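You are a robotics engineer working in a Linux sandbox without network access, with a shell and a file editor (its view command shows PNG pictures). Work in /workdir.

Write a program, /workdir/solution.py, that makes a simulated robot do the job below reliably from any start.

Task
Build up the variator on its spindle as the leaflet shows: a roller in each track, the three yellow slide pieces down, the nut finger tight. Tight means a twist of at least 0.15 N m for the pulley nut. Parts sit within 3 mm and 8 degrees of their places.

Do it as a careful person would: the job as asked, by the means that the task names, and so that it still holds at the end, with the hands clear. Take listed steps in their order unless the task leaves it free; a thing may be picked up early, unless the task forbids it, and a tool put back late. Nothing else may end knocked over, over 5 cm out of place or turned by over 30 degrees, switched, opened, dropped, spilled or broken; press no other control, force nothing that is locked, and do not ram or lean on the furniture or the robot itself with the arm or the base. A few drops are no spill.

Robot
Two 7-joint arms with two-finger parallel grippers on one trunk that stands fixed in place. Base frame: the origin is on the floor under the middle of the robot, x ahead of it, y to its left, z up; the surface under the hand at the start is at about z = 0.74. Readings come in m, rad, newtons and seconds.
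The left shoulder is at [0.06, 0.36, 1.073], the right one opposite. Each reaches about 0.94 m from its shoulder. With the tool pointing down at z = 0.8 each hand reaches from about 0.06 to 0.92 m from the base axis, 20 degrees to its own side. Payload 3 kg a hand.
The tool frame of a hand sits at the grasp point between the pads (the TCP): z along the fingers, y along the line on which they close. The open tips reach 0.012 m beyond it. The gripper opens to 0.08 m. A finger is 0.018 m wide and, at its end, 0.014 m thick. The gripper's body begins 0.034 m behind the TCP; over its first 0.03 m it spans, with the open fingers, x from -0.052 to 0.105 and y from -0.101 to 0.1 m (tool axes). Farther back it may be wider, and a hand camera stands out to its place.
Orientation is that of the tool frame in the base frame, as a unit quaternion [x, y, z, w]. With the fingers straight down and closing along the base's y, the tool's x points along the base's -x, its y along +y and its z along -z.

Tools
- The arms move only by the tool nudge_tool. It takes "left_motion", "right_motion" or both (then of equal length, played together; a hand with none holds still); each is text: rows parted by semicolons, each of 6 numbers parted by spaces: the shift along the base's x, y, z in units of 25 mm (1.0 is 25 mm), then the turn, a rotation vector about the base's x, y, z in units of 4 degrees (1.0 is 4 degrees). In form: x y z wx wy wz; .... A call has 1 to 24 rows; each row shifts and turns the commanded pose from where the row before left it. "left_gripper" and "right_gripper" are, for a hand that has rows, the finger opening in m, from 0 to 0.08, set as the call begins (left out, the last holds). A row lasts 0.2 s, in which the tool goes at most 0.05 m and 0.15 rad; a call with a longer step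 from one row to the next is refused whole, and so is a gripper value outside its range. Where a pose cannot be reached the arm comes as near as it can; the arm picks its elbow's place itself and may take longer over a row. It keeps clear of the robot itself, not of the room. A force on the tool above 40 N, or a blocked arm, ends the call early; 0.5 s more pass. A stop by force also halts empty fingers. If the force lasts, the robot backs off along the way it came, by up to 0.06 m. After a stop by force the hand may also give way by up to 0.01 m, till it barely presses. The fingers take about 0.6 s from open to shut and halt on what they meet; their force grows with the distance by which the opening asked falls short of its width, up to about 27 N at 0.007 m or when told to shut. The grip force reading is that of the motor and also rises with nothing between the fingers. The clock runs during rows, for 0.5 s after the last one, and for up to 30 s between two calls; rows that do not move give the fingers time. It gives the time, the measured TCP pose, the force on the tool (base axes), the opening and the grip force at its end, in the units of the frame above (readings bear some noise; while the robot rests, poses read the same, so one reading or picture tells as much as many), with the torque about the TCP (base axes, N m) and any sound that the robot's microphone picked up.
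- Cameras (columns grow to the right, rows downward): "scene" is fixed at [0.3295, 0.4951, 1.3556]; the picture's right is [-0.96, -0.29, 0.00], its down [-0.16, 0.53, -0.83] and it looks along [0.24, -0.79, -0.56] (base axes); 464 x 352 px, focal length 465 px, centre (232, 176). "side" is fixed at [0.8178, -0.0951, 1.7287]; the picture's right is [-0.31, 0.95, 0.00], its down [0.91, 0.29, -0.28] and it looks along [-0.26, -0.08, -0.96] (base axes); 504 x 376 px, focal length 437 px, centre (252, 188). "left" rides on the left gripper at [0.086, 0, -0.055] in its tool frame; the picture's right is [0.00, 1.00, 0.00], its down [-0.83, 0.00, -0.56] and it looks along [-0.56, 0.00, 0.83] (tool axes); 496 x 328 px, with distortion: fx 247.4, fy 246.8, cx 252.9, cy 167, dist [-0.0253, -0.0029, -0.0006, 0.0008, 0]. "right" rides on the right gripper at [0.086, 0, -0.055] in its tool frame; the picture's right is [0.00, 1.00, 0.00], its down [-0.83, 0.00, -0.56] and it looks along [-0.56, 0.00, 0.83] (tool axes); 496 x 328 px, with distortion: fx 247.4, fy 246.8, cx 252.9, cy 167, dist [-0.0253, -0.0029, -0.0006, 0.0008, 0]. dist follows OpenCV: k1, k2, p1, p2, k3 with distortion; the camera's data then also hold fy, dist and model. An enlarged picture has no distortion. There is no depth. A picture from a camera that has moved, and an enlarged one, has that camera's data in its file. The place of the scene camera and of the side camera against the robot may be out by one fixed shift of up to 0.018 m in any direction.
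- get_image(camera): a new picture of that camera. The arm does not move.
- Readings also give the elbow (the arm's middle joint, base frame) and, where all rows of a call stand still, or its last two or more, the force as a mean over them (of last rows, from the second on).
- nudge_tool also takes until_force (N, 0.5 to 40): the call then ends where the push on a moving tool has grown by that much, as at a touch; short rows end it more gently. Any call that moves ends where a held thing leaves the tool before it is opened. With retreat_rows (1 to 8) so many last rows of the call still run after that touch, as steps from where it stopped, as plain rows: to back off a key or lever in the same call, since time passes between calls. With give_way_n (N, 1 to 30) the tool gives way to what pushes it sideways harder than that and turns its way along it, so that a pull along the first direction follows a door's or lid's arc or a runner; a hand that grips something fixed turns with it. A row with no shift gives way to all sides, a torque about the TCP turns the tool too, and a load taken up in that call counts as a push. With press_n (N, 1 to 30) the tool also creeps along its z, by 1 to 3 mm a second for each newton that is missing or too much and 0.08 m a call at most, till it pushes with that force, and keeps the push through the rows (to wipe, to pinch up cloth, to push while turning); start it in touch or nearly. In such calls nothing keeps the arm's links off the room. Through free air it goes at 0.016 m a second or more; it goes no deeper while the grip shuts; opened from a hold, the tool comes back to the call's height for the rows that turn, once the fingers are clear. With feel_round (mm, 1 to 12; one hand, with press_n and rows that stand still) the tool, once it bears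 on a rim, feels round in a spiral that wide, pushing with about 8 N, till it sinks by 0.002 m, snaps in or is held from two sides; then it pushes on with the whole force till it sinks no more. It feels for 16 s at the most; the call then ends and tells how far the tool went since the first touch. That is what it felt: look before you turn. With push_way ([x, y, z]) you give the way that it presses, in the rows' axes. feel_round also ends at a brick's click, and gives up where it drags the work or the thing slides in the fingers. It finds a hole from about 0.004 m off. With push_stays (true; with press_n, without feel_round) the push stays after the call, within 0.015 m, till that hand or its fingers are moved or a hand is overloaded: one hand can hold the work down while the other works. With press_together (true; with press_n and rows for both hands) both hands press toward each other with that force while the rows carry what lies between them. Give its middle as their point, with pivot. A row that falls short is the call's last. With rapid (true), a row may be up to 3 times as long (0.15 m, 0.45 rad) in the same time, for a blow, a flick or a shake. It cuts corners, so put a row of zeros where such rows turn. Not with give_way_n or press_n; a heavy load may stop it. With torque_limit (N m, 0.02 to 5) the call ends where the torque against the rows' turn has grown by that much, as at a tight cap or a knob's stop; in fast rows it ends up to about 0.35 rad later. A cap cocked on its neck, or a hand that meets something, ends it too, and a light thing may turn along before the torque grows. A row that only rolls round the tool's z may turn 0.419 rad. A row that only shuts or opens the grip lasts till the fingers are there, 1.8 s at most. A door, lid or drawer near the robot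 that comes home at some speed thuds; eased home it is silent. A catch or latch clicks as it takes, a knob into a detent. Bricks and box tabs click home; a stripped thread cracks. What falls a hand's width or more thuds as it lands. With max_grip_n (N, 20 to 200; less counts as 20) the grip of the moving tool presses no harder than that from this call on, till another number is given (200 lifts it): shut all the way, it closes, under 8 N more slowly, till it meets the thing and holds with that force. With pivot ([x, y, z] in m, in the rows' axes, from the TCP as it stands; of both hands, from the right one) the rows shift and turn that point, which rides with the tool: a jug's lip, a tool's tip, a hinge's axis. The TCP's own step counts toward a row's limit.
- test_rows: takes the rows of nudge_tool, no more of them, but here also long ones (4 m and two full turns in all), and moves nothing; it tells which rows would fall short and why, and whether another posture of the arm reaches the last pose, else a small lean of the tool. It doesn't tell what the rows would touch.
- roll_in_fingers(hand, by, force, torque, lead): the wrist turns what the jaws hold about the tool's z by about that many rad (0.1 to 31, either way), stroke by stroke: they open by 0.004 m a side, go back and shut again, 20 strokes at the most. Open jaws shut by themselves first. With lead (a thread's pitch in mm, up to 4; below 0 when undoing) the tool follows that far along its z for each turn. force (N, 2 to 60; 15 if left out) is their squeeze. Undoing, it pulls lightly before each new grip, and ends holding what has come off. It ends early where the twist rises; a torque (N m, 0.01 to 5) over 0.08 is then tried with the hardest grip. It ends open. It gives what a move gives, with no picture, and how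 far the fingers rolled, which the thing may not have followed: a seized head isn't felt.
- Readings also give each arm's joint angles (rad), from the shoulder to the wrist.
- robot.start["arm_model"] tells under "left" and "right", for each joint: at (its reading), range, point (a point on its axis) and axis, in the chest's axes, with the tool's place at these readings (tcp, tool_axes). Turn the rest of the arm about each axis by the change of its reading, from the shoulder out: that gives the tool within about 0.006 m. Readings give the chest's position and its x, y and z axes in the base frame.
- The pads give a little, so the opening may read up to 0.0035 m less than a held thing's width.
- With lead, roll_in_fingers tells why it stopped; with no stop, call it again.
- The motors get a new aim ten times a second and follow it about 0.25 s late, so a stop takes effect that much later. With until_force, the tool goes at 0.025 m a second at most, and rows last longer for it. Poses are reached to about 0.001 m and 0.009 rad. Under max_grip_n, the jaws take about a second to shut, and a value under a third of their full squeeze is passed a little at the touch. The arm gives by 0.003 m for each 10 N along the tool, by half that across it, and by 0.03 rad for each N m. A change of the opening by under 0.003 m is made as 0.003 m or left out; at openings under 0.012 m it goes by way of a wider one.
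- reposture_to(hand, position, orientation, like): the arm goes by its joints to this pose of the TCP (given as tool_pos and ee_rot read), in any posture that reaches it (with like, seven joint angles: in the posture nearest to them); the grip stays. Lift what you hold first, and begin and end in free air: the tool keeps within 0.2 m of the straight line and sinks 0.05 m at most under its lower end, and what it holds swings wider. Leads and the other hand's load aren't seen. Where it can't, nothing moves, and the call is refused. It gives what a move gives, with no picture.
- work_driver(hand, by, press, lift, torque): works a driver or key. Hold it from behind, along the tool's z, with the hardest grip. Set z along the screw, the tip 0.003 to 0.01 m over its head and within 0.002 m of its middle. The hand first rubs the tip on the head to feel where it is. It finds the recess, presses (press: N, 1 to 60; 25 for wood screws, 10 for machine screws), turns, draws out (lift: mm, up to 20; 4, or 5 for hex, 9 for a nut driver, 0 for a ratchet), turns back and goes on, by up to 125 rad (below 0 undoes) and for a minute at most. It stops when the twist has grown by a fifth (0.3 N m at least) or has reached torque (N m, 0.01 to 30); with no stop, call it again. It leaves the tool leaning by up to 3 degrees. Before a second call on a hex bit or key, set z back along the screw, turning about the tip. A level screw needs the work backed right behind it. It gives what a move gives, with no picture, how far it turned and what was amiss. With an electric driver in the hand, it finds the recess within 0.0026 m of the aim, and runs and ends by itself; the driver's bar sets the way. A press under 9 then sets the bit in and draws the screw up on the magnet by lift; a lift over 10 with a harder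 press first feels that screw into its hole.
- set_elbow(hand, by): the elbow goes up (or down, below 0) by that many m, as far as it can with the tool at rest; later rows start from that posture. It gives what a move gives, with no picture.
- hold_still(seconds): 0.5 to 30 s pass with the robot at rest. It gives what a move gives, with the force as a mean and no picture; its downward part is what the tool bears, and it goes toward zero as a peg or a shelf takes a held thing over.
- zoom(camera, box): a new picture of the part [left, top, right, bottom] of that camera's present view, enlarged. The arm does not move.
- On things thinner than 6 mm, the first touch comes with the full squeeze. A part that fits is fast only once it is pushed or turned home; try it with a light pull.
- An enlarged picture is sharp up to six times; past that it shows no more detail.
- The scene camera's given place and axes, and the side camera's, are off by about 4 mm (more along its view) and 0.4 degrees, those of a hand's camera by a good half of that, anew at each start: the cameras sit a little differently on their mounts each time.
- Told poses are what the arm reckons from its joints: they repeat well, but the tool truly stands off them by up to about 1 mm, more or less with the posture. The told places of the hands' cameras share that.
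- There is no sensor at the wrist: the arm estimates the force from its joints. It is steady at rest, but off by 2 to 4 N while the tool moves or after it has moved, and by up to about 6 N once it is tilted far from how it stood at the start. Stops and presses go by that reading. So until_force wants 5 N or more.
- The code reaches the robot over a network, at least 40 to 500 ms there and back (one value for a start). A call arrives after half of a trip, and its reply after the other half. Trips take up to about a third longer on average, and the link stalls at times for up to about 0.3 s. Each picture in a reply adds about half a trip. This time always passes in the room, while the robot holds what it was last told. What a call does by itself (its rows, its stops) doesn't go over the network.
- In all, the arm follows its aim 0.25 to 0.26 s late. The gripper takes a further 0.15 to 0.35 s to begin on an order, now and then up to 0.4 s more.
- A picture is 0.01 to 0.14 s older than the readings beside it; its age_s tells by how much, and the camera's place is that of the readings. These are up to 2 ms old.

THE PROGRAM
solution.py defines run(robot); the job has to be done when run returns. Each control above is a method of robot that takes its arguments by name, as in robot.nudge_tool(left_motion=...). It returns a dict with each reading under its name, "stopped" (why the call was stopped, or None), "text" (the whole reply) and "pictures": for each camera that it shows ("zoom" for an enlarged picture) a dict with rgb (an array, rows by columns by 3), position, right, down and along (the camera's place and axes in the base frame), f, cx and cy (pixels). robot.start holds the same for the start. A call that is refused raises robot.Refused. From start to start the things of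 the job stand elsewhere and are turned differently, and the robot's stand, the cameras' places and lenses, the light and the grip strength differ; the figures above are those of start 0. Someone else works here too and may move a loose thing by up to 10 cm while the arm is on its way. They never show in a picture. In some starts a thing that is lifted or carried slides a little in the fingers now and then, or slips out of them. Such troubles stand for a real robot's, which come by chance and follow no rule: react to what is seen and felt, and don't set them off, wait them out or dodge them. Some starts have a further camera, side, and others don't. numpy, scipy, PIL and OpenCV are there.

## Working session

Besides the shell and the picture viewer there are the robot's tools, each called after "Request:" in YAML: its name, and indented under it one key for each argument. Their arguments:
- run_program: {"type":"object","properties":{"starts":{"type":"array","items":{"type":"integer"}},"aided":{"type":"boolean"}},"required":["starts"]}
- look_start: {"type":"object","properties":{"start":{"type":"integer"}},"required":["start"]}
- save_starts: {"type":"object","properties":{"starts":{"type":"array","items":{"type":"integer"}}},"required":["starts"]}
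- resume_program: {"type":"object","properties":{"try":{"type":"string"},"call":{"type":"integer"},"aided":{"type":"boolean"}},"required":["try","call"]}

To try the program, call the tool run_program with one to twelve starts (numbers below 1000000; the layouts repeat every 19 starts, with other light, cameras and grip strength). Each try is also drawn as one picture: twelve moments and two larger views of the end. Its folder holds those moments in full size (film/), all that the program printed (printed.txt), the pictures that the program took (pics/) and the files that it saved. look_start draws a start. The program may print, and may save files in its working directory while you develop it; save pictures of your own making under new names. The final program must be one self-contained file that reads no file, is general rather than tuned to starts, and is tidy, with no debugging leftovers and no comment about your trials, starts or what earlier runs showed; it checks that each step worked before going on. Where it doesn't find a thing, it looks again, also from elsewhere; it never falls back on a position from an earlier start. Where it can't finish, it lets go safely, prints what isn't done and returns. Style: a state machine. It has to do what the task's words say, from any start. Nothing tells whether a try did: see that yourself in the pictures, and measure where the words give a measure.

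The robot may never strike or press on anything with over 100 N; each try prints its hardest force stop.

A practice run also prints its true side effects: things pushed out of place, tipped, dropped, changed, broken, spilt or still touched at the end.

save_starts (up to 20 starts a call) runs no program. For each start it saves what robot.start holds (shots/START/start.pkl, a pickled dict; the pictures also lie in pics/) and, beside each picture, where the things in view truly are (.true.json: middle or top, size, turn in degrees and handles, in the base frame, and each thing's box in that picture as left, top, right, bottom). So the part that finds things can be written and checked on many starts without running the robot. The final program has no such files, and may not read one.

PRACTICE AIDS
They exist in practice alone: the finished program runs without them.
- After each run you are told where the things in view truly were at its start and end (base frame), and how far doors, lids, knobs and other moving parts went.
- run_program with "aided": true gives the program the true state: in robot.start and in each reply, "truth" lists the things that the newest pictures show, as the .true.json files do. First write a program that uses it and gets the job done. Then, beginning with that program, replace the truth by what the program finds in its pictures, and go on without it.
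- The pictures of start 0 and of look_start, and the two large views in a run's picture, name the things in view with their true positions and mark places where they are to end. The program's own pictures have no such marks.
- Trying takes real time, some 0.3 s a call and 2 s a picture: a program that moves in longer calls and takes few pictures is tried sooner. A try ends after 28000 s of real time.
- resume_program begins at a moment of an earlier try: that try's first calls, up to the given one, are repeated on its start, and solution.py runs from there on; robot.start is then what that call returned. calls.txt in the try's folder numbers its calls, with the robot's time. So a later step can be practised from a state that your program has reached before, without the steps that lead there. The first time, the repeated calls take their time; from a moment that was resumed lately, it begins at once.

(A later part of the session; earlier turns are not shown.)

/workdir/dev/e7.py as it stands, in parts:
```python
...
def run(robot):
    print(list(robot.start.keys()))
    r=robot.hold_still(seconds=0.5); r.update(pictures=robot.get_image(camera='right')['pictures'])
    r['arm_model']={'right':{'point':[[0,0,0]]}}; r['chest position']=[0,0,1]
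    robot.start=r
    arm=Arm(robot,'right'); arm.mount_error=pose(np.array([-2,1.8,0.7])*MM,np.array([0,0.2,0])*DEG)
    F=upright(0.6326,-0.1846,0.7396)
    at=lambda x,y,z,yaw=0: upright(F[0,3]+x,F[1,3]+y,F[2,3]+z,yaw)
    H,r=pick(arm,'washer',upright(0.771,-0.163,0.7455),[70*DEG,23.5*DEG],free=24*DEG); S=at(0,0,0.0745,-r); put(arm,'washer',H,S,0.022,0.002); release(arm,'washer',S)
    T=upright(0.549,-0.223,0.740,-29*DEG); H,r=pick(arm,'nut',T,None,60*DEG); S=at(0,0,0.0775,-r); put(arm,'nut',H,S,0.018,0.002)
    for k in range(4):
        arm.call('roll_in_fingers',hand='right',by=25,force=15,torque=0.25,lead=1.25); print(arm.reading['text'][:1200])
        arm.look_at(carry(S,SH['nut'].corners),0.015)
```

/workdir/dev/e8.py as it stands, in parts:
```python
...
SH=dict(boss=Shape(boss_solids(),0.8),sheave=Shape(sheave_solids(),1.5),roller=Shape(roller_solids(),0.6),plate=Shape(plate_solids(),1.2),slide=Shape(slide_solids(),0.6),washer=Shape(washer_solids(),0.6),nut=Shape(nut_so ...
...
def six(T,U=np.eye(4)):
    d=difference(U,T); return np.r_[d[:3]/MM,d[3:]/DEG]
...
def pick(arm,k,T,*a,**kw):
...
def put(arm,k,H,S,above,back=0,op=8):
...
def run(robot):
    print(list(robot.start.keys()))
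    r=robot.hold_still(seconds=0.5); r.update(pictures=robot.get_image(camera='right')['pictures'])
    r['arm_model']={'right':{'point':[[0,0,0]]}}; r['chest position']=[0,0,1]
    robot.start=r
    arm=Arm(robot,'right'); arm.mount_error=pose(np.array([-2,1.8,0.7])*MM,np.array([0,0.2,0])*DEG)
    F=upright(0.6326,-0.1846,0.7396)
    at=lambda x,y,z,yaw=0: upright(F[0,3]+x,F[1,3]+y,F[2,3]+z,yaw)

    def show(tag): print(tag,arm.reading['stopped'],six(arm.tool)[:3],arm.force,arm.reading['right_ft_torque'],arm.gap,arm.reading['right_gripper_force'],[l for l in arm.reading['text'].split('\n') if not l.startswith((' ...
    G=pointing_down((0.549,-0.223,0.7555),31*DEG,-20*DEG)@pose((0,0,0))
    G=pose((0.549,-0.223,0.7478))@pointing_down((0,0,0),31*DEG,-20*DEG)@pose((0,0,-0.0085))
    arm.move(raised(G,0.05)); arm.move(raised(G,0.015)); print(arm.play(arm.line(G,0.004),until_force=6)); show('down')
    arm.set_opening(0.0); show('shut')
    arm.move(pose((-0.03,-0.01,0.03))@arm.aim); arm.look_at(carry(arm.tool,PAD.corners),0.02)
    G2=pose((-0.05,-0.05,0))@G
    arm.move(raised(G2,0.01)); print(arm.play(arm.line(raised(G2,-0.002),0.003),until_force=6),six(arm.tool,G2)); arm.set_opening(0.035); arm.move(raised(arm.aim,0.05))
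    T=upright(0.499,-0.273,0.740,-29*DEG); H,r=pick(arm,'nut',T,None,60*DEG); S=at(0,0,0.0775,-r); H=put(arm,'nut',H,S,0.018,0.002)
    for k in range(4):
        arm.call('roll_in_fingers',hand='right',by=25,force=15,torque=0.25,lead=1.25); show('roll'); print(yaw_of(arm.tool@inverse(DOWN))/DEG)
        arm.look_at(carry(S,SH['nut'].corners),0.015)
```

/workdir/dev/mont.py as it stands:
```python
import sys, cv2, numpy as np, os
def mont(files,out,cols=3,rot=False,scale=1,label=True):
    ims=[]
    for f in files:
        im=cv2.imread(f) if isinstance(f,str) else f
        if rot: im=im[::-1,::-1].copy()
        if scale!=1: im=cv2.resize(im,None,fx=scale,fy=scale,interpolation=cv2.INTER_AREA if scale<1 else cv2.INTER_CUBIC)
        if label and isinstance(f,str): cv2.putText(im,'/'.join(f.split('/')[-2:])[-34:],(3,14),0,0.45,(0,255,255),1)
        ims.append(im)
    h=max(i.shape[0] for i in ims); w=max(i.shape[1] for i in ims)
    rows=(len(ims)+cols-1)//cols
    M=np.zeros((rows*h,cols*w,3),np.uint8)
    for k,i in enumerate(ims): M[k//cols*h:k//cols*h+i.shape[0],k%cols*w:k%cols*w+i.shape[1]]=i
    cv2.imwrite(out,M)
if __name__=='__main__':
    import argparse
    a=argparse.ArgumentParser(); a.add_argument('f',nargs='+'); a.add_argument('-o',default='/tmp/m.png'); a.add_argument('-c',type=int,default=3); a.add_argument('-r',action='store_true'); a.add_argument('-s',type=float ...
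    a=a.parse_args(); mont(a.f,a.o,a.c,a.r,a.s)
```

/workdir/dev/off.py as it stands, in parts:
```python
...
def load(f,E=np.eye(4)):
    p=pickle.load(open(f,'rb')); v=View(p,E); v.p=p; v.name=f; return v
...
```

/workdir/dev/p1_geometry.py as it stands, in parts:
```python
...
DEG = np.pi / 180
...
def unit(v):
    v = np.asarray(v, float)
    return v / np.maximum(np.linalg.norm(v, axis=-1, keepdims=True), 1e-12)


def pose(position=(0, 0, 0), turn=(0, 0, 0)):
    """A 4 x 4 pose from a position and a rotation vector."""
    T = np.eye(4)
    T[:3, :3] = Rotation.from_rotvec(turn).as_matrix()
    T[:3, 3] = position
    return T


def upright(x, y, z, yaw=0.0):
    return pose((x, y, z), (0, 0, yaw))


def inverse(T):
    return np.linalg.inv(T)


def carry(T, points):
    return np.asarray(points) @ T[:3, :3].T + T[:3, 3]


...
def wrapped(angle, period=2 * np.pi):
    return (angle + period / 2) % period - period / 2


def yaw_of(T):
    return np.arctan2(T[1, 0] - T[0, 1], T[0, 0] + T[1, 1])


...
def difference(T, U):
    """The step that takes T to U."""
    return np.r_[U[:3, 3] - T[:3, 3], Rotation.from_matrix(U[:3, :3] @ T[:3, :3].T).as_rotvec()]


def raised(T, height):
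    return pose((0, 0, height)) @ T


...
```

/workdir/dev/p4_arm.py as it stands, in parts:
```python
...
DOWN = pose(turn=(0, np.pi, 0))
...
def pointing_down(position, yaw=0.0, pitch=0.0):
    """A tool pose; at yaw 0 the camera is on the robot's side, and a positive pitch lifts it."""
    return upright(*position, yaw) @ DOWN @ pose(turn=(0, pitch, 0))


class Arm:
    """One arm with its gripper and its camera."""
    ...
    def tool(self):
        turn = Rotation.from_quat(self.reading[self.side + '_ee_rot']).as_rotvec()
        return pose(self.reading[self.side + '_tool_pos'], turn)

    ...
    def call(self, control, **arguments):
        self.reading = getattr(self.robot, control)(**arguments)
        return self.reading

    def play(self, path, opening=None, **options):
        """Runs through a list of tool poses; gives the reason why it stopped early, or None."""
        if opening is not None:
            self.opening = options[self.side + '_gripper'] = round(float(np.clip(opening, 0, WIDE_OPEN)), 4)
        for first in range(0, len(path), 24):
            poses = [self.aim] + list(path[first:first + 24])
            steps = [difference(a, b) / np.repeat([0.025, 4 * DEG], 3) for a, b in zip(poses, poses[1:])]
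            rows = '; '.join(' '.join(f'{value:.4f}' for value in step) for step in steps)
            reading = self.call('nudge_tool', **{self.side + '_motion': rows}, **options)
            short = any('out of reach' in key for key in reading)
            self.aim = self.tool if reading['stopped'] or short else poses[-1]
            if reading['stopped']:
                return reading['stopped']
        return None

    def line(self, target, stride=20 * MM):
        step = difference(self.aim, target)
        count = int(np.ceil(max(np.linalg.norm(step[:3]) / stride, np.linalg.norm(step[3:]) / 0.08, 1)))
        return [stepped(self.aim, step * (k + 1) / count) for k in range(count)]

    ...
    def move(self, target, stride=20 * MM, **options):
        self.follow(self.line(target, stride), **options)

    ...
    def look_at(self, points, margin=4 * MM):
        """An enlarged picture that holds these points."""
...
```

View /tmp/m.png

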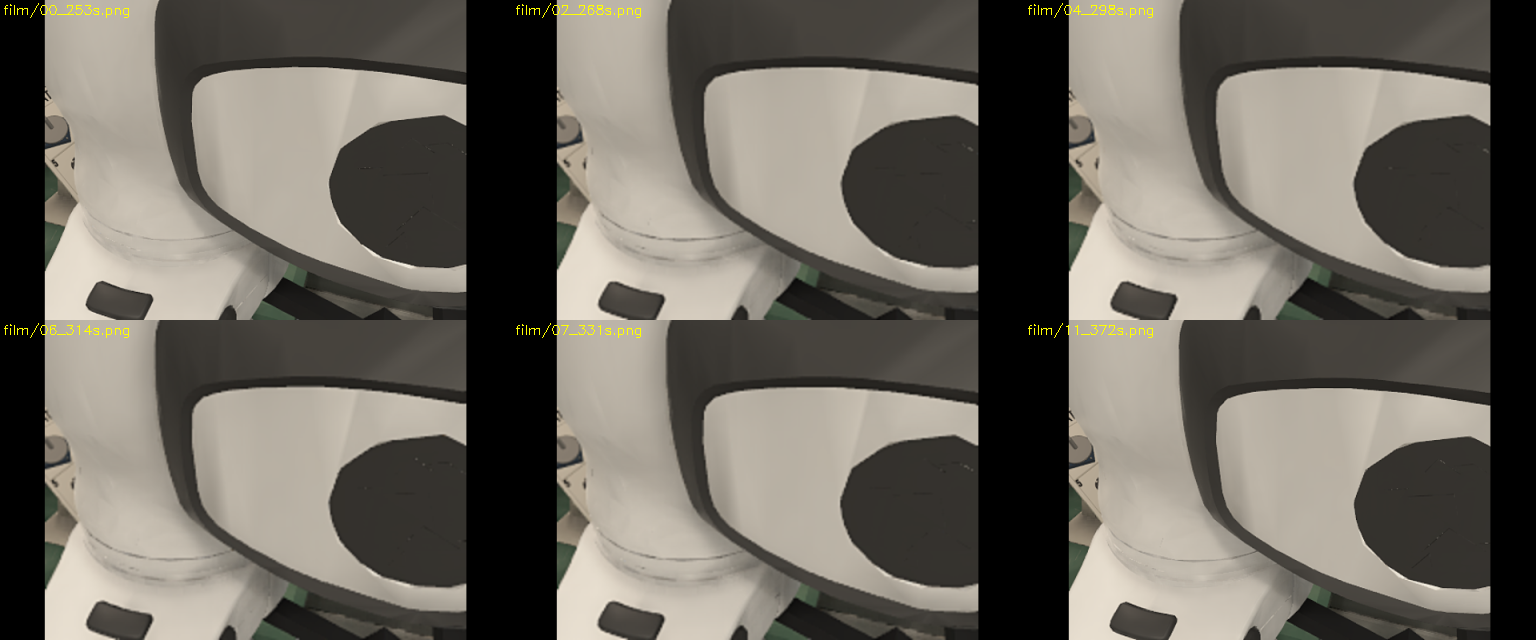

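```bash
cd /workdir; python3 - <<'EOF'
import cv2
im=cv2.imread('runs/014_start0/film.png'); print(im.shape)
h=im.shape[0]; cv2.imwrite('/tmp/m.png',im[int(h*0.55):])
import pickle,numpy as np
for k in range(19):
    s=pickle.load(open(f'shots/{k}/start.pkl','rb'))
    print(k,s['left_tool_pos'],s['right_tool_pos'],np.round(s['pictures']['scene']['position'],2),np.round(s['pictures']['side']['position'],2) if 'side' in s['pictures'] else '',s['chest position'])
EOF
tail -30 runs/014_start0/calls.txt | tr '\n' ';' | sed 's/nudge_tool/n/g'
```

```text
(1000, 1280, 3)
0 [0.4063, 0.06, 1.0653] [0.5203, -0.2558, 1.0908] [0.33 0.5  1.36] [ 0.82 -0.1   1.73] [0.0001, 0.0003, 1.0729]
1 [0.4846, 0.0185, 1.1042] [0.332, -0.354, 1.1051] [0.41 0.44 1.37] [0.97 0.5  1.1 ] [-0.0001, -0.0, 1.073]
2 [0.4846, 0.0296, 1.098] [0.3903, -0.342, 1.0788] [0.8  0.2  1.52] [0.23 0.52 1.12] [0.0, -0.0001, 1.0728]
3 [0.4844, -0.0381, 1.0418] [0.3152, -0.4208, 1.0837] [0.76 0.17 1.62] [0.22 0.5  1.13] [0.0, -0.0001, 1.073]
4 [0.5589, -0.0313, 1.118] [0.4774, -0.511, 1.0967] [0.05 0.21 1.52] [0.82 0.45 1.13] [-0.0, -0.0001, 1.0731]
5 [0.6494, 0.1243, 1.0451] [0.5003, -0.3529, 1.0869] [0.93 0.35 1.43] [0.22 0.54 1.09] [-0.0, 0.0, 1.0731]
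6 [0.4822, -0.0536, 1.0213] [0.3398, -0.4048, 1.0512] [0.75 0.3  1.37] [-0.13  0.24  1.25] [0.0, -0.0001, 1.0732]
7 [0.5255, -0.0186, 1.0342] [0.5166, -0.4208, 1.0884] [0.06 0.18 1.47] [-0.14  1.07  1.46] [-0.0001, 0.0001, 1.0729]
8 [0.5888, -0.002, 1.0706] [0.4419, -0.4435, 1.0785] [0.83 0.32 1.44] [-0.02  0.25  1.26] [0.0001, -0.0, 1.073]
9 [0.5257, 0.0317, 1.0592] [0.4208, -0.329, 1.0476] [0.32 0.45 1.41] [-0.02  1.17  1.55] [-0.0001, 0.0, 1.0729]
10 [0.4832, -0.0448, 1.0211] [0.4027, -0.4042, 1.0643] [0.01 0.17 1.55] [ 0.01 -0.19  2.06] [-0.0001, 0.0001, 1.0729]
11 [0.6234, 0.0287, 1.0542] [0.4502, -0.4062, 1.0329] [0.15 0.1  1.59] [0.3  0.51 1.17] [-0.0001, 0.0001, 1.073]
12 [0.4831, 0.0447, 1.0406] [0.4118, -0.3362, 1.0252] [0.34 0.03 1.73] [0.14 0.52 1.19] [-0.0001, -0.0001, 1.0732]
13 [0.5043, 0.104, 1.098] [0.4702, -0.3431, 1.0386] [0.77 0.46 1.36] [0.26 0.01 1.75] [-0.0, 0.0001, 1.073]
14 [0.5749, 0.0252, 1.0898] [0.4621, -0.4734, 1.0323] [0.36 0.45 1.4 ] [-0.1   1.2   1.28] [-0.0001, 0.0001, 1.073]
15 [0.3336, -0.0411, 1.1212] [0.3569, -0.3761, 1.0962] [-0.06  0.25  1.34] [0.26 0.86 1.13] [0.0, 0.0002, 1.0731]
16 [0.6066, 0.1197, 1.0593] [0.5411, -0.2878, 1.1156] [0.32 0.45 1.44] [0.37 0.97 1.14] [-0.0002, 0.0001, 1.0731]
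17 [0.4074, 0.0477, 1.0568] [0.4829, -0.4377, 1.0341] [0.77 0.18 1.63] [0.13 0.53 1.14] [0.0001, -0.0, 1.073]
18 [0.407, 0.0543, 1.091] [0.5476, -0.4143, 1.0557] [0.71 0.45 1.47] [0.14 0.5  1.22] [0.0002, 0.0, 1.073]
244 334.7 s zoom;245 336.0 s hold_still;246 336.2 s get_image;247 338.1 s n;248 339.2 s n;249 340.7 s n;250 342.0 s n;251 343.3 s n;252 343.6 s zoom;253 345.0 s n;254 347.0 s n;255 348.3 s n;256 349.6 s n;257 351.1 s n;258 352.9 s n;259 354.5 s n;260 356.2 s n;261 356.4 s get_image;262 357.8 s n;263 359.4 s n;264 361.2 s n;265 361.4 s get_image;266 362.9 s n;267 364.5 s n;268 366.3 s n;269 366.5 s get_image;270 367.9 s n;271 369.6 s n;272 371.4 s n;273 371.6 s get_image;
```

View /tmp/m.png

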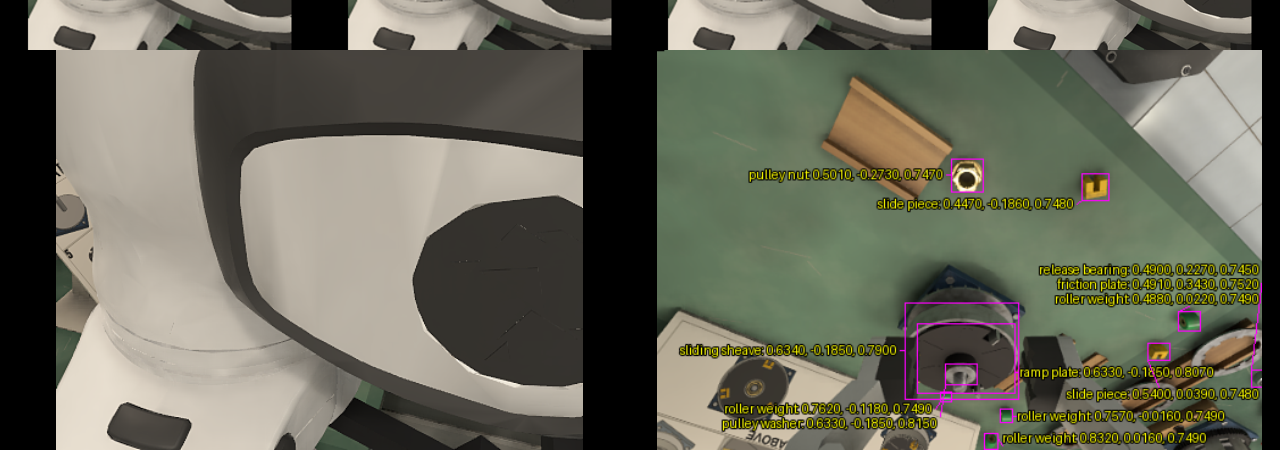

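```bash
cd /workdir/dev; python3 - <<'EOF'
s=open('e7.py').read()
s=s[:s.index("    H,r=pick(arm,'washer',upright")].replace("print(list(robot.start.keys()))","")+'''
    def show(tag): print(tag,arm.reading['stopped'],six(arm.tool)[:3],arm.reading['right_joint angles'],arm.reading['right_elbow'],arm.force)
    show('start')
    for z in (0.84,0.885):
        a=arm.aim.copy(); a[2,3]=z; arm.play(arm.line(a)); show('up')
    path=arm.line(pointing_down((0.499,-0.273,0.885),31*DEG),0.02)
    for p in path:
        s=arm.play([p]); show('turn')
        if s: break
    for z in (0.865,0.845,0.825,0.815):
        s=arm.play([pointing_down((0.499,-0.273,z),31*DEG)]); show('down')
        if s: break
    left=Arm.__new__(Arm); left.robot=robot; left.side='left'; left.reading=arm.reading; left.aim=left.tool; left.holding=False
    left.play(left.line(pointing_down((0.25,0.20,1.0)),0.03)); robot.get_image(camera='scene'); robot.get_image(camera='side')
'''
open('e8.py','w').write(s)
EOF
cat p1_geometry.py p2_shapes.py p3_seeing.py p4_arm.py e8.py > ../solution.py
```

```text
(no output)
```

Request:
resume_program:
  try: "014_start0"
  call: 257

```text
start 0: the program ran to its end; ended at 368 s after 16 calls; force stops 0; side effects: none; picture: runs/015_start0/film.png
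truly, at the start (base frame, m): pulley boss middle [0.536, -0.164, 0.755], turned -128.0 degrees; sliding sheave middle [0.694, -0.342, 0.76], turned -125.0 degrees; roller weight middle [0.762, -0.122, 0.749], turned -148.0 degrees; roller weight middle [0.757, -0.016, 0.749], turned -145.0 degrees; roller weight middle [0.832, 0.016, 0.749], turned 113.0 degrees; roller weight middle [0.509, -0.063, 0.749], turned -89.0 degrees; roller weight middle [0.488, 0.022, 0.749], turned 47.0 degrees; roller weight middle [0.712, -0.143, 0.749], turned -82.0 degrees; ramp plate middle [0.512, -0.415, 0.753], turned 12.0 degrees; slide piece middle [0.561, -0.083, 0.748], turned 138.0 degrees; slide piece middle [0.447, -0.186, 0.748], turned -133.0 degrees; slide piece middle [0.54, 0.039, 0.748], turned 37.0 degrees; pulley washer middle [0.771, -0.163, 0.747], turned -85.0 degrees; pulley nut middle [0.549, -0.223, 0.747], turned -29.0 degrees; steel plate middle [0.49, 0.117, 0.751], turned -90.0 degrees; release bearing middle [0.49, 0.227, 0.745], turned -90.0 degrees
truly, at the end (base frame, m): sliding sheave middle [0.634, -0.185, 0.79], turned -93.0 degrees; roller weight middle [0.762, -0.118, 0.749], turned -150.0 degrees; roller weight middle [0.757, -0.016, 0.749], turned -145.0 degrees; roller weight middle [0.832, 0.016, 0.749], turned 113.0 degrees; roller weight middle [0.488, 0.022, 0.749], turned 47.0 degrees; roller weight middle [0.712, -0.143, 0.749], turned -82.0 degrees; ramp plate middle [0.633, -0.185, 0.807], turned 27.0 degrees; slide piece middle [0.653, -0.224, 0.804], turned -63.0 degrees; slide piece middle [0.447, -0.186, 0.748], turned -133.0 degrees; slide piece middle [0.54, 0.039, 0.748], turned 37.0 degrees; pulley washer middle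 [0.633, -0.185, 0.815], turned -109.0 degrees; pulley nut middle [0.501, -0.273, 0.747], turned -24.0 degrees; release bearing middle [0.49, 0.227, 0.745], turned -90.0 degrees; steel plate middle [0.49, 0.117, 0.751], turned -90.0 degrees; friction plate middle [0.491, 0.343, 0.752], turned -90.0 degrees; leaflet middle [0.904, -0.232, 0.873], turned -90.0 degrees
start None [ 496.2 -274.7  884.9] [-1.285, 0.164, 1.377, 2.777, -0.183, 0.019, -0.297] [0.1569, -0.4019, 1.3819] [ 0.2  0.4 -2.5]
up None [ 496.2 -274.1  839.5] [-0.538, 0.243, 0.628, 2.758, -0.166, -0.127, -0.321] [0.2059, -0.39, 1.364] [-0.7  1.   0.8]
up None [ 496.6 -273.6  885. ] [-1.279, 0.164, 1.37, 2.775, -0.201, 0.021, -0.279] [0.1569, -0.402, 1.3818] [ 0.3  0.1 -0.5]
turn None [ 497.1 -273.4  885.4] [-1.307, 0.147, 1.417, 2.74, -0.194, 0.126, -0.265] [0.154, -0.396, 1.3839] [ 1.4  0.4 -0.7]
turn None [ 497.4 -274.3  885. ] [-1.293, 0.133, 1.417, 2.702, -0.185, 0.236, -0.255] [0.1529, -0.39, 1.3848] [-0.7  1.1 -0.6]
turn None [ 498.1 -273.   885.2] [-1.216, 0.119, 1.358, 2.66, -0.199, 0.335, -0.225] [0.155, -0.3831, 1.3851] [-0.5  1.1 -1.7]
turn None [ 499.4 -273.4  885.4] [-1.131, 0.134, 1.281, 2.609, -0.248, 0.447, -0.18] [0.159, -0.386, 1.383] [-0.6 -1.3 -0.7]
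turn None [ 498.7 -273.3  884.7] [-1.066, 0.157, 1.223, 2.567, -0.293, 0.543, -0.136] [0.165, -0.3899, 1.3809] [-1.2  0.1  0.1]
down None [ 499.3 -272.2  865. ] [-0.939, 0.239, 1.073, 2.555, -0.443, 0.513, -0.028] [0.1851, -0.409, 1.3712] [ 0.1  1.5 -0.2]
down None [ 499.8 -272.8  845.2] [-0.841, 0.305, 0.953, 2.543, -0.559, 0.485, 0.052] [0.2039, -0.42, 1.3599] [-0.1  0.9 -1.1]
down None [ 499.5 -271.4  826.6] [-0.754, 0.36, 0.85, 2.527, -0.658, 0.456, 0.126] [0.221, -0.4259, 1.3499] [-0.8  1.1 -1.6]
down stopped in row 1 (right hand): the arm was blocked; the commanded pose is now the measured one [ 501.1 -272.1  824.6] [-0.688, 0.342, 0.789, 2.529, -0.614, 0.438, 0.096] [0.2219, -0.417, 1.3513] [-0.1 -0.6 -0.8]
```

```bash
cd /workdir; d=$(ls -d runs/* | tail -1); python3 dev/mont.py $(ls $d/pics/*.png | tail -2) -c 2 -s 1.3 -o /tmp/m.png
```

```text
(no output)
```

View /tmp/m.png

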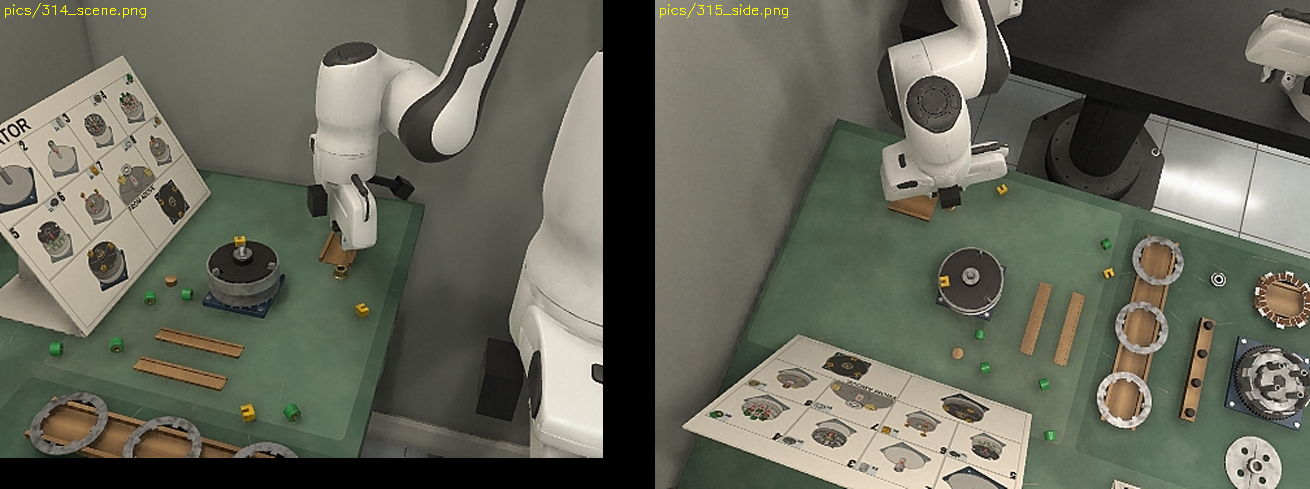

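```bash
cd /workdir/dev; python3 - <<'EOF'
s=open('e7.py').read()
s=s[:s.index("    H,r=pick(arm,'washer',upright")].replace("print(list(robot.start.keys()))","M=robot.start['arm_model']['right']")+'''
    def fk(q):
        T=pose((0,0,1.073)); ax=[];pt=[]
        for a,p,d in zip(np.array(M['axis']),np.array(M['point']),np.array(q)-M['at']):
            ax.append(T[:3,:3]@a); pt.append(carry(T,p))
            T=T@pose(p,unit(a)*d)@pose(-p)
        t=pose(M['tcp'],Rotation.from_matrix(np.array(M['tool_axes']).T).as_rotvec())
        return T@t,np.array(ax),np.array(pt)
    def ik(T):
        az=np.arctan2(T[1,3]+0.36,T[0,3]-0.06)
        q=np.array([az,0.4,0,2.0,0,0.8,wrapped(az-yaw_of(T@inverse(DOWN))+0.785)-0.785])
        for i in range(30):
            U,ax,pt=fk(q); J=np.c_[np.cross(ax,U[:3,3]-pt),ax].T; J[:,2]=0
            e=difference(U,T); d=J.T@np.linalg.solve(J@J.T+1e-5*np.eye(6),e); q+=d/max(1,np.abs(d).max()/0.3)
        return q
    t0=[arm.reading['time']]
    def show(tag):
        print(tag,arm.reading['stopped'],six(arm.tool,arm.aim),arm.reading['right_joint angles'],arm.reading['right_elbow'],round(arm.reading['time']-t0[0],1)); t0[0]=arm.reading['time']
    def go(T):
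        q=ik(T); print('  ik',np.round(q,3).tolist())
        try: arm.call('reposture_to',hand='right',position=T[:3,3].tolist(),orientation=Rotation.from_matrix(T[:3,:3]).as_quat().tolist(),like=q.tolist())
        except robot.Refused as e: print(e); return
        arm.aim=T; show('go')
    show('start'); print(six(fk(arm.reading['right_joint angles'])[0],arm.tool))
    go(pointing_down((0.499,-0.273,0.885),31*DEG)); print(arm.reading['text'][-200:])
    arm.play([arm.aim]); show('still')
    arm.move(raised(arm.aim,-0.09)); show('down'); arm.move(raised(arm.aim,0.09)); show('up')
    go(pointing_down((0.499,-0.273,0.885),180*DEG))
    arm.move(raised(arm.aim,-0.07)); show('down'); arm.move(raised(arm.aim,0.07)); show('up')
    go(pointing_down((0.45,0.0,0.885),-50*DEG))
    arm.move(raised(arm.aim,-0.09)); show('down'); arm.move(raised(arm.aim,0.09)); show('up')
    go(pointing_down((0.45,-0.42,0.885),40*DEG,-20*DEG))
    arm.move(raised(arm.aim,-0.07)); show('down'); arm.move(raised(arm.aim,0.07)); show('up')
    go(pointing_down((0.83,0.016,0.86),23*DEG,-25*DEG))
    arm.move(raised(arm.aim,-0.07)); show('down'); arm.move(raised(arm.aim,0.07)); show('up')
'''
open('e8.py','w').write(s)
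EOF
cat p1_geometry.py p2_shapes.py p3_seeing.py p4_arm.py e8.py > ../solution.py
```

```text
(no output)
```

Request:
resume_program:
  try: "014_start0"
  call: 257

```text
start 0: the program ran to its end; ended at 394 s after 18 calls; force stops 0; side effects: none; picture: runs/016_start0/film.png
truly, at the start (base frame, m): pulley boss middle [0.536, -0.164, 0.755], turned -128.0 degrees; sliding sheave middle [0.694, -0.342, 0.76], turned -125.0 degrees; roller weight middle [0.762, -0.122, 0.749], turned -148.0 degrees; roller weight middle [0.757, -0.016, 0.749], turned -145.0 degrees; roller weight middle [0.832, 0.016, 0.749], turned 113.0 degrees; roller weight middle [0.509, -0.063, 0.749], turned -89.0 degrees; roller weight middle [0.488, 0.022, 0.749], turned 47.0 degrees; roller weight middle [0.712, -0.143, 0.749], turned -82.0 degrees; ramp plate middle [0.512, -0.415, 0.753], turned 12.0 degrees; slide piece middle [0.561, -0.083, 0.748], turned 138.0 degrees; slide piece middle [0.447, -0.186, 0.748], turned -133.0 degrees; slide piece middle [0.54, 0.039, 0.748], turned 37.0 degrees; pulley washer middle [0.771, -0.163, 0.747], turned -85.0 degrees; pulley nut middle [0.549, -0.223, 0.747], turned -29.0 degrees; steel plate middle [0.49, 0.117, 0.751], turned -90.0 degrees; release bearing middle [0.49, 0.227, 0.745], turned -90.0 degrees
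truly, at the end (base frame, m): sliding sheave middle [0.634, -0.185, 0.79], turned -93.0 degrees; roller weight middle [0.762, -0.118, 0.749], turned -150.0 degrees; roller weight middle [0.757, -0.016, 0.749], turned -145.0 degrees; roller weight middle [0.832, 0.016, 0.749], turned 113.0 degrees; roller weight middle [0.488, 0.022, 0.749], turned 47.0 degrees; roller weight middle [0.712, -0.143, 0.749], turned -82.0 degrees; ramp plate middle [0.633, -0.185, 0.807], turned 27.0 degrees; slide piece middle [0.653, -0.224, 0.804], turned -63.0 degrees; slide piece middle [0.447, -0.186, 0.748], turned -133.0 degrees; slide piece middle [0.54, 0.039, 0.748], turned 37.0 degrees; pulley washer middle [0.633, -0.185, 0.815], turned -109.0 degrees; pulley nut middle [0.501, -0.273, 0.747], turned -24.0 degrees; steel plate middle [0.74, 0.117, 0.751], turned -90.0 degrees; clutch bolt middle [0.728, 0.223, 0.755], turned -90.0 degrees; leaflet middle [0.909, -0.232, 0.873], turned -91.0 degrees; steel plate middle [0.615, 0.117, 0.751], turned -90.0 degrees
 2.777, -0.183, 0.019, -0.297] [0.1569, -0.4019, 1.3819] 0.0
[ 0.1  0.1  0.1 -0.1 -0.   0. ]
  ik [0.196, 0.048, 0.0, 2.575, 0.0, 0.518, -0.346]
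go None [-0.3 -0.1  0.4  0.1 -0.2 -0. ] [0.126, 0.045, 0.068, 2.58, -0.003, 0.513, -0.344] [0.1549, -0.342, 1.385] 3.6
angles: [0.126, 0.045, 0.068, 2.58, -0.003, 0.513, -0.344]
right_elbow: [0.1549, -0.342, 1.385]
chest position: [0.0001, 0.0003, 1.0729]
chest axes: [[1.0, 0.0, 0.0], [0.0, 1.0, 0.0], [0.0, 0.0, 1.0]]
still None [-0.3 -0.1  0.2  0.1 -0.2 -0. ] [0.126, 0.045, 0.068, 2.58, -0.003, 0.513, -0.344] [0.1549, -0.342, 1.385] 0.9
down None [ 0.2 -0.2  0.   0.  -0.1 -0. ] [0.183, 0.311, 0.009, 2.553, -0.007, 0.276, -0.342] [0.2319, -0.3269, 1.3489] 1.9
up None [-0.4 -0.2 -0.1  0.  -0.1 -0. ] [0.178, 0.047, 0.017, 2.578, 0.002, 0.515, -0.347] [0.155, -0.341, 1.385] 1.8
  ik [0.196, 0.048, 0.0, 2.575, 0.0, 0.518, -2.946]
go None [-0.2  0.1 -0.3  0.   0.1  0.2] [0.075, 0.049, 0.119, 2.574, -0.012, 0.52, -2.941] [0.1559, -0.343, 1.3849] 4.5
down None [ 0.   0.  -0.6  0.   0.2  0.1] [0.188, 0.251, 0.005, 2.562, -0.003, 0.33, -2.944] [0.215, -0.3299, 1.359] 1.7
up None [ 0.2 -0.5  0.2  0.   0.1  0.1] [0.178, 0.047, 0.017, 2.574, -0.002, 0.52, -2.948] [0.1549, -0.341, 1.3848] 1.5
  ik [0.746, 0.242, 0.0, 2.292, 0.0, 0.608, 1.618]
go None [ 0.1 -0.6  0.1 -0.1  0.  -0.1] [0.764, 0.241, -0.019, 2.292, 0.005, 0.609, 1.616] [0.173, -0.2531, 1.3599] 7.1
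down None [-0.1  0.   0.1 -0.  -0.1 -0.1] [0.761, 0.456, -0.014, 2.272, 0.012, 0.415, 1.611] [0.215, -0.2139, 1.3209] 1.8
up None [-0.2 -0.6 -0.3 -0.1  0.  -0.1] [0.764, 0.241, -0.019, 2.293, 0.005, 0.609, 1.616] [0.1731, -0.2541, 1.3601] 1.7
  ik [-0.113, -0.099, 0.0, 2.802, 0.929, 0.315, -1.685]
go None [ 0.  -0.3  0.3  0.2 -0.   0.3] [-0.063, -0.101, -0.056, 2.803, 0.92, 0.316, -1.682] [0.1099, -0.3678, 1.3962] 5.3
down None [ 0.3 -0.1  0.   0.2 -0.   0.3] [-0.037, 0.173, -0.028, 2.677, 1.436, 0.248, -2.164] [0.1949, -0.3671, 1.3699] 1.5
up None [-0.1 -0.6 -0.6  0.1  0.1  0.2] [-0.051, -0.098, -0.068, 2.803, 0.916, 0.314, -1.682] [0.111, -0.3681, 1.396] 1.6
  ik [0.456, 1.105, 0.0, 1.017, -0.042, 0.584, 0.085]
go None [-0.3 -0.2 -0.2 -0.   0.   0. ] [0.454, 1.103, 0.003, 1.019, -0.047, 0.583, 0.086] [0.347, -0.2198, 1.1422] 3.8
down None [-0.6  0.2 -0.4 -0.2 -0.1 -0.1] [0.459, 1.265, -0.003, 0.908, -0.051, 0.532, 0.096] [0.353, -0.2159, 1.0901] 1.6
up None [-0.5 -0.6 -0.7 -0.1  0.1  0. ] [0.452, 1.103, 0.005, 1.021, -0.049, 0.583, 0.086] [0.3469, -0.2199, 1.1421] 1.5
```

```bash
cd /workdir; d=$(ls -d runs/* | tail -1); head -14 $d/printed.txt | cut -c1-220
```

```text
start None [0. 0. 0. 0. 0. 0.] [-1.285, 0.164, 1.377, 2.777, -0.183, 0.019, -0.297] [0.1569, -0.4019, 1.3819] 0.0
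[ 0.1  0.1  0.1 -0.1 -0.   0. ]
  ik [0.196, 0.048, 0.0, 2.575, 0.0, 0.518, -0.346]
go None [-0.3 -0.1  0.4  0.1 -0.2 -0. ] [0.126, 0.045, 0.068, 2.58, -0.003, 0.513, -0.344] [0.1549, -0.342, 1.385] 3.6
angles: [0.126, 0.045, 0.068, 2.58, -0.003, 0.513, -0.344]
right_elbow: [0.1549, -0.342, 1.385]
chest position: [0.0001, 0.0003, 1.0729]
chest axes: [[1.0, 0.0, 0.0], [0.0, 1.0, 0.0], [0.0, 0.0, 1.0]]
still None [-0.3 -0.1  0.2  0.1 -0.2 -0. ] [0.126, 0.045, 0.068, 2.58, -0.003, 0.513, -0.344] [0.1549, -0.342, 1.385] 0.9
down None [ 0.2 -0.2  0.   0.  -0.1 -0. ] [0.183, 0.311, 0.009, 2.553, -0.007, 0.276, -0.342] [0.2319, -0.3269, 1.3489] 1.9
up None [-0.4 -0.2 -0.1  0.  -0.1 -0. ] [0.178, 0.047, 0.017, 2.578, 0.002, 0.515, -0.347] [0.155, -0.341, 1.385] 1.8
  ik [0.196, 0.048, 0.0, 2.575, 0.0, 0.518, -2.946]
go None [-0.2  0.1 -0.3  0.   0.1  0.2] [0.075, 0.049, 0.119, 2.574, -0.012, 0.52, -2.941] [0.1559, -0.343, 1.3849] 4.5
down None [ 0.   0.  -0.6  0.   0.2  0.1] [0.188, 0.251, 0.005, 2.562, -0.003, 0.33, -2.944] [0.215, -0.3299, 1.359] 1.7
```

```bash
cd /workdir/dev; python3 - <<'EOF'
s=open('e8.py').read()
s=s[:s.index("    show('start'); print(six(fk")]+'''
    def show2(tag): print(tag,arm.reading['stopped'],six(arm.tool)[:3],round(yaw_of(arm.tool@inverse(DOWN))/DEG),arm.force,arm.reading['right_ft_torque'],arm.gap,round(arm.reading['time']),[l for l in arm.reading['text'].split('\\n') if not l.startswith(('left_','right_','chest','time'))])
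    go(pointing_down((0.499,-0.273,0.885),31*DEG))
    T=upright(0.501,-0.273,0.740,-24*DEG); H,r=pick(arm,'nut',T,None,60*DEG); S=at(0,0,0.0775,-r); H=put(arm,'nut',H,S,0.018,0.002); show2('on')
    for k in range(5):
        arm.call('roll_in_fingers',hand='right',by=25,force=15,torque=0.25,lead=1.25); show2('roll')
        arm.look_at(carry(S,SH['nut'].corners),0.015)
'''
open('e9.py','w').write(s)
EOF
cat p1_geometry.py p2_shapes.py p3_seeing.py p4_arm.py e9.py > ../solution.py
```

```text
(no output)
```

Request:
resume_program:
  try: "014_start0"
  call: 257
  aided: true

```text
start 0: the program ran to its end; ended at 573 s after 37 calls; force stops 0; side effects: none; picture: runs/017_start0/film.png
truly, at the start (base frame, m): pulley boss middle [0.536, -0.164, 0.755], turned -128.0 degrees; sliding sheave middle [0.694, -0.342, 0.76], turned -125.0 degrees; roller weight middle [0.762, -0.122, 0.749], turned -148.0 degrees; roller weight middle [0.757, -0.016, 0.749], turned -145.0 degrees; roller weight middle [0.832, 0.016, 0.749], turned 113.0 degrees; roller weight middle [0.509, -0.063, 0.749], turned -89.0 degrees; roller weight middle [0.488, 0.022, 0.749], turned 47.0 degrees; roller weight middle [0.712, -0.143, 0.749], turned -82.0 degrees; ramp plate middle [0.512, -0.415, 0.753], turned 12.0 degrees; slide piece middle [0.561, -0.083, 0.748], turned 138.0 degrees; slide piece middle [0.447, -0.186, 0.748], turned -133.0 degrees; slide piece middle [0.54, 0.039, 0.748], turned 37.0 degrees; pulley washer middle [0.771, -0.163, 0.747], turned -85.0 degrees; pulley nut middle [0.549, -0.223, 0.747], turned -29.0 degrees; steel plate middle [0.49, 0.117, 0.751], turned -90.0 degrees; release bearing middle [0.49, 0.227, 0.745],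 turned -90.0 degrees
truly, at the end (base frame, m): sliding sheave middle [0.634, -0.185, 0.79], turned -93.0 degrees; roller weight middle [0.762, -0.118, 0.749], turned -150.0 degrees; roller weight middle [0.757, -0.016, 0.749], turned -145.0 degrees; roller weight middle [0.832, 0.016, 0.749], turned 113.0 degrees; roller weight middle [0.488, 0.022, 0.749], turned 47.0 degrees; roller weight middle [0.712, -0.143, 0.749], turned -82.0 degrees; ramp plate middle [0.633, -0.185, 0.807], turned 26.0 degrees; slide piece middle [0.653, -0.224, 0.804], turned -63.0 degrees; slide piece middle [0.447, -0.186, 0.748], turned -133.0 degrees; slide piece middle [0.54, 0.039, 0.748], turned 37.0 degrees; pulley washer middle [0.633, -0.185, 0.815], turned -110.0 degrees; pulley nut middle [0.633, -0.185, 0.823], turned -71.0 degrees; leaflet middle [0.904, -0.232, 0.873], turned -90.0 degrees; steel plate middle [0.615, 0.117, 0.751], turned -90.0 degrees; steel plate middle [0.74, 0.117, 0.751], turned -90.0 degrees; steel plate middle [0.49, 0.117, 0.751], turned -90.0 degrees
  ik [0.196, 0.048, 0.0, 2.575, 0.0, 0.518, -0.346]
go None [ 0.   0.2  0.   0.  -0.1  0.2] [0.066, 0.049, 0.129, 2.576, -0.01, 0.515, -0.34] [0.1559, -0.343, 1.385] 3.6
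nut seen [ 500.6 -272.4  741.     0.1    0.   -24.1] 0.59
 at grip None [ 0.1  0.3 -0.7 -0.1 -0.1 -0.1] [-0.8  0.1 -0.2]
 gap 0.0211 26.4 [-0.7  0.2 -0.1]
 in hand [-1.   0.2  0.9 -0.6  0.2 -1.3] 0.32 gap 0.0211
 lowered stopped in row 5 (right hand): the force on the tool changed by as much as was asked; the commanded pose now lies on the row's line, as far along as the tool got [ 1.1  0.   6.5  0.  -0.1  0.1] [ 2.4 -2.3 -0.6]
on stopped in row 5 (right hand): the force on the tool changed by as much as was asked; the commanded pose now lies on the row's line, as far along as the tool got [ 632.6 -184.6  840.5] 0 [ 2.6 -0.9 -1.3] [0.19, -0.29, 0.06] 0.0211 383 ["right joints allow a turn about the tool's z of: [2.443, -4.538]", "stopped in row 5 (right hand): the force on the tool changed by as much as was asked; the commanded pose now lies on the row's line, as far along as the tool got"]
roll None [ 633.7 -184.6  838.2] -121 [-0.4 -0.5 -1.8] [0.07, -0.21, -0.02] 0.0338 446 ['fingers rolled: 17.802', 'strokes: 7']
roll None [ 632.9 -184.6  835.6] -121 [-1.9  1.3 -0.3] [-0.11, -0.26, -0.15] 0.0298 506 ['fingers rolled: 15.708', 'strokes: 6']
roll the twist at the wrist rose to the torque asked for [ 633.  -184.7  834.3] 79 [-0.1 -0.4  0.6] [-0.04, -0.25, -0.06] 0.0304 549 ['fingers rolled: 4.555', 'strokes: 5', 'stopped: the twist at the wrist rose to the torque asked for']
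roll the twist at the wrist rose to the torque asked for [ 633.  -185.   834.2] 78 [-0.3 -0.1 -0.2] [0.01, -0.05, 0.08] 0.0298 560 ['fingers rolled: 0.035', 'strokes: 2', 'stopped: the twist at the wrist rose to the torque asked for']
roll the twist at the wrist rose to the torque asked for [ 632.9 -185.1  834.2] 78 [-0.1  0.5 -0.8] [0.08, -0.1, 0.01] 0.0298 573 ['fingers rolled: 0.0', 'strokes: 2', 'stopped: the twist at the wrist rose to the torque asked for']
```

```bash
cd /workdir; d=$(ls -d runs/* | tail -1); head -8 $d/printed.txt | cut -c1-220;  python3 dev/mont.py $(ls $d/pics/*zoom.png | tail -8) -c 4 -s 0.7 -r -o /tmp/m.png
```

```text
  ik [0.196, 0.048, 0.0, 2.575, 0.0, 0.518, -0.346]
go None [ 0.   0.2  0.   0.  -0.1  0.2] [0.066, 0.049, 0.129, 2.576, -0.01, 0.515, -0.34] [0.1559, -0.343, 1.385] 3.6
nut seen [ 500.6 -272.4  741.     0.1    0.   -24.1] 0.59
 at grip None [ 0.1  0.3 -0.7 -0.1 -0.1 -0.1] [-0.8  0.1 -0.2]
 gap 0.0211 26.4 [-0.7  0.2 -0.1]
 in hand [-1.   0.2  0.9 -0.6  0.2 -1.3] 0.32 gap 0.0211
 lowered stopped in row 5 (right hand): the force on the tool changed by as much as was asked; the commanded pose now lies on the row's line, as far along as the tool got [ 1.1  0.   6.5  0.  -0.1  0.1] [ 2.4 -2.3 -0.6]
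on stopped in row 5 (right hand): the force on the tool changed by as much as was asked; the commanded pose now lies on the row's line, as far along as the tool got [ 632.6 -184.6  840.5] 0 [ 2.6 -0.9 -1.3] [0.19, -0.29,
```

View /tmp/m.png

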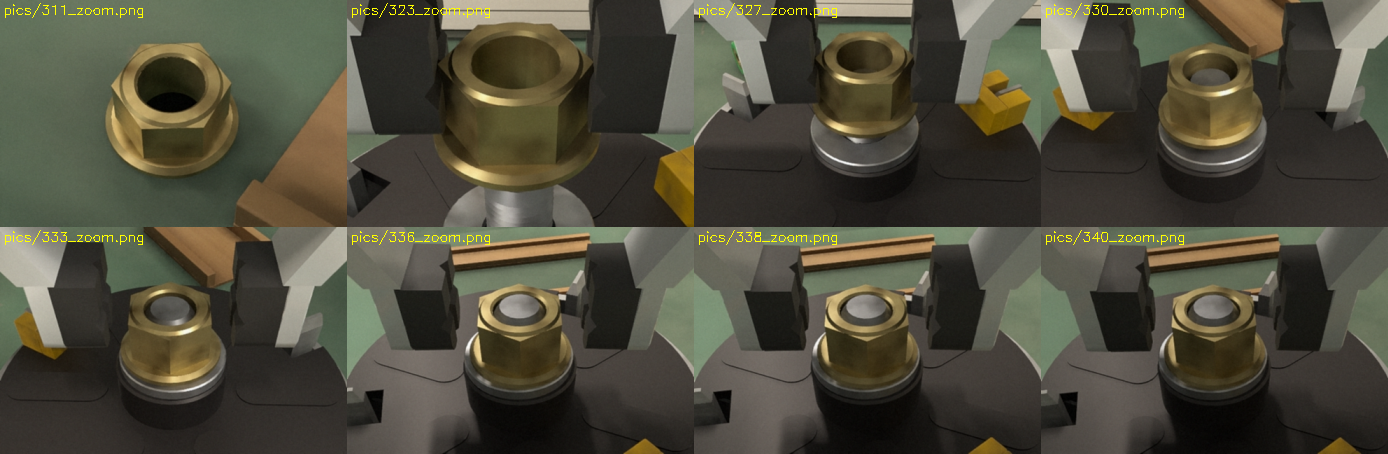

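```bash
cd /workdir; python3 dev/mont.py $(for k in 1 2 3 4 5 7 8 9 10 11 12 13 14 16 17 18; do echo shots/$k/pics/000_right.png; done) -c 4 -s 0.75 -r -o /tmp/m.png
```

```text
(no output)
```

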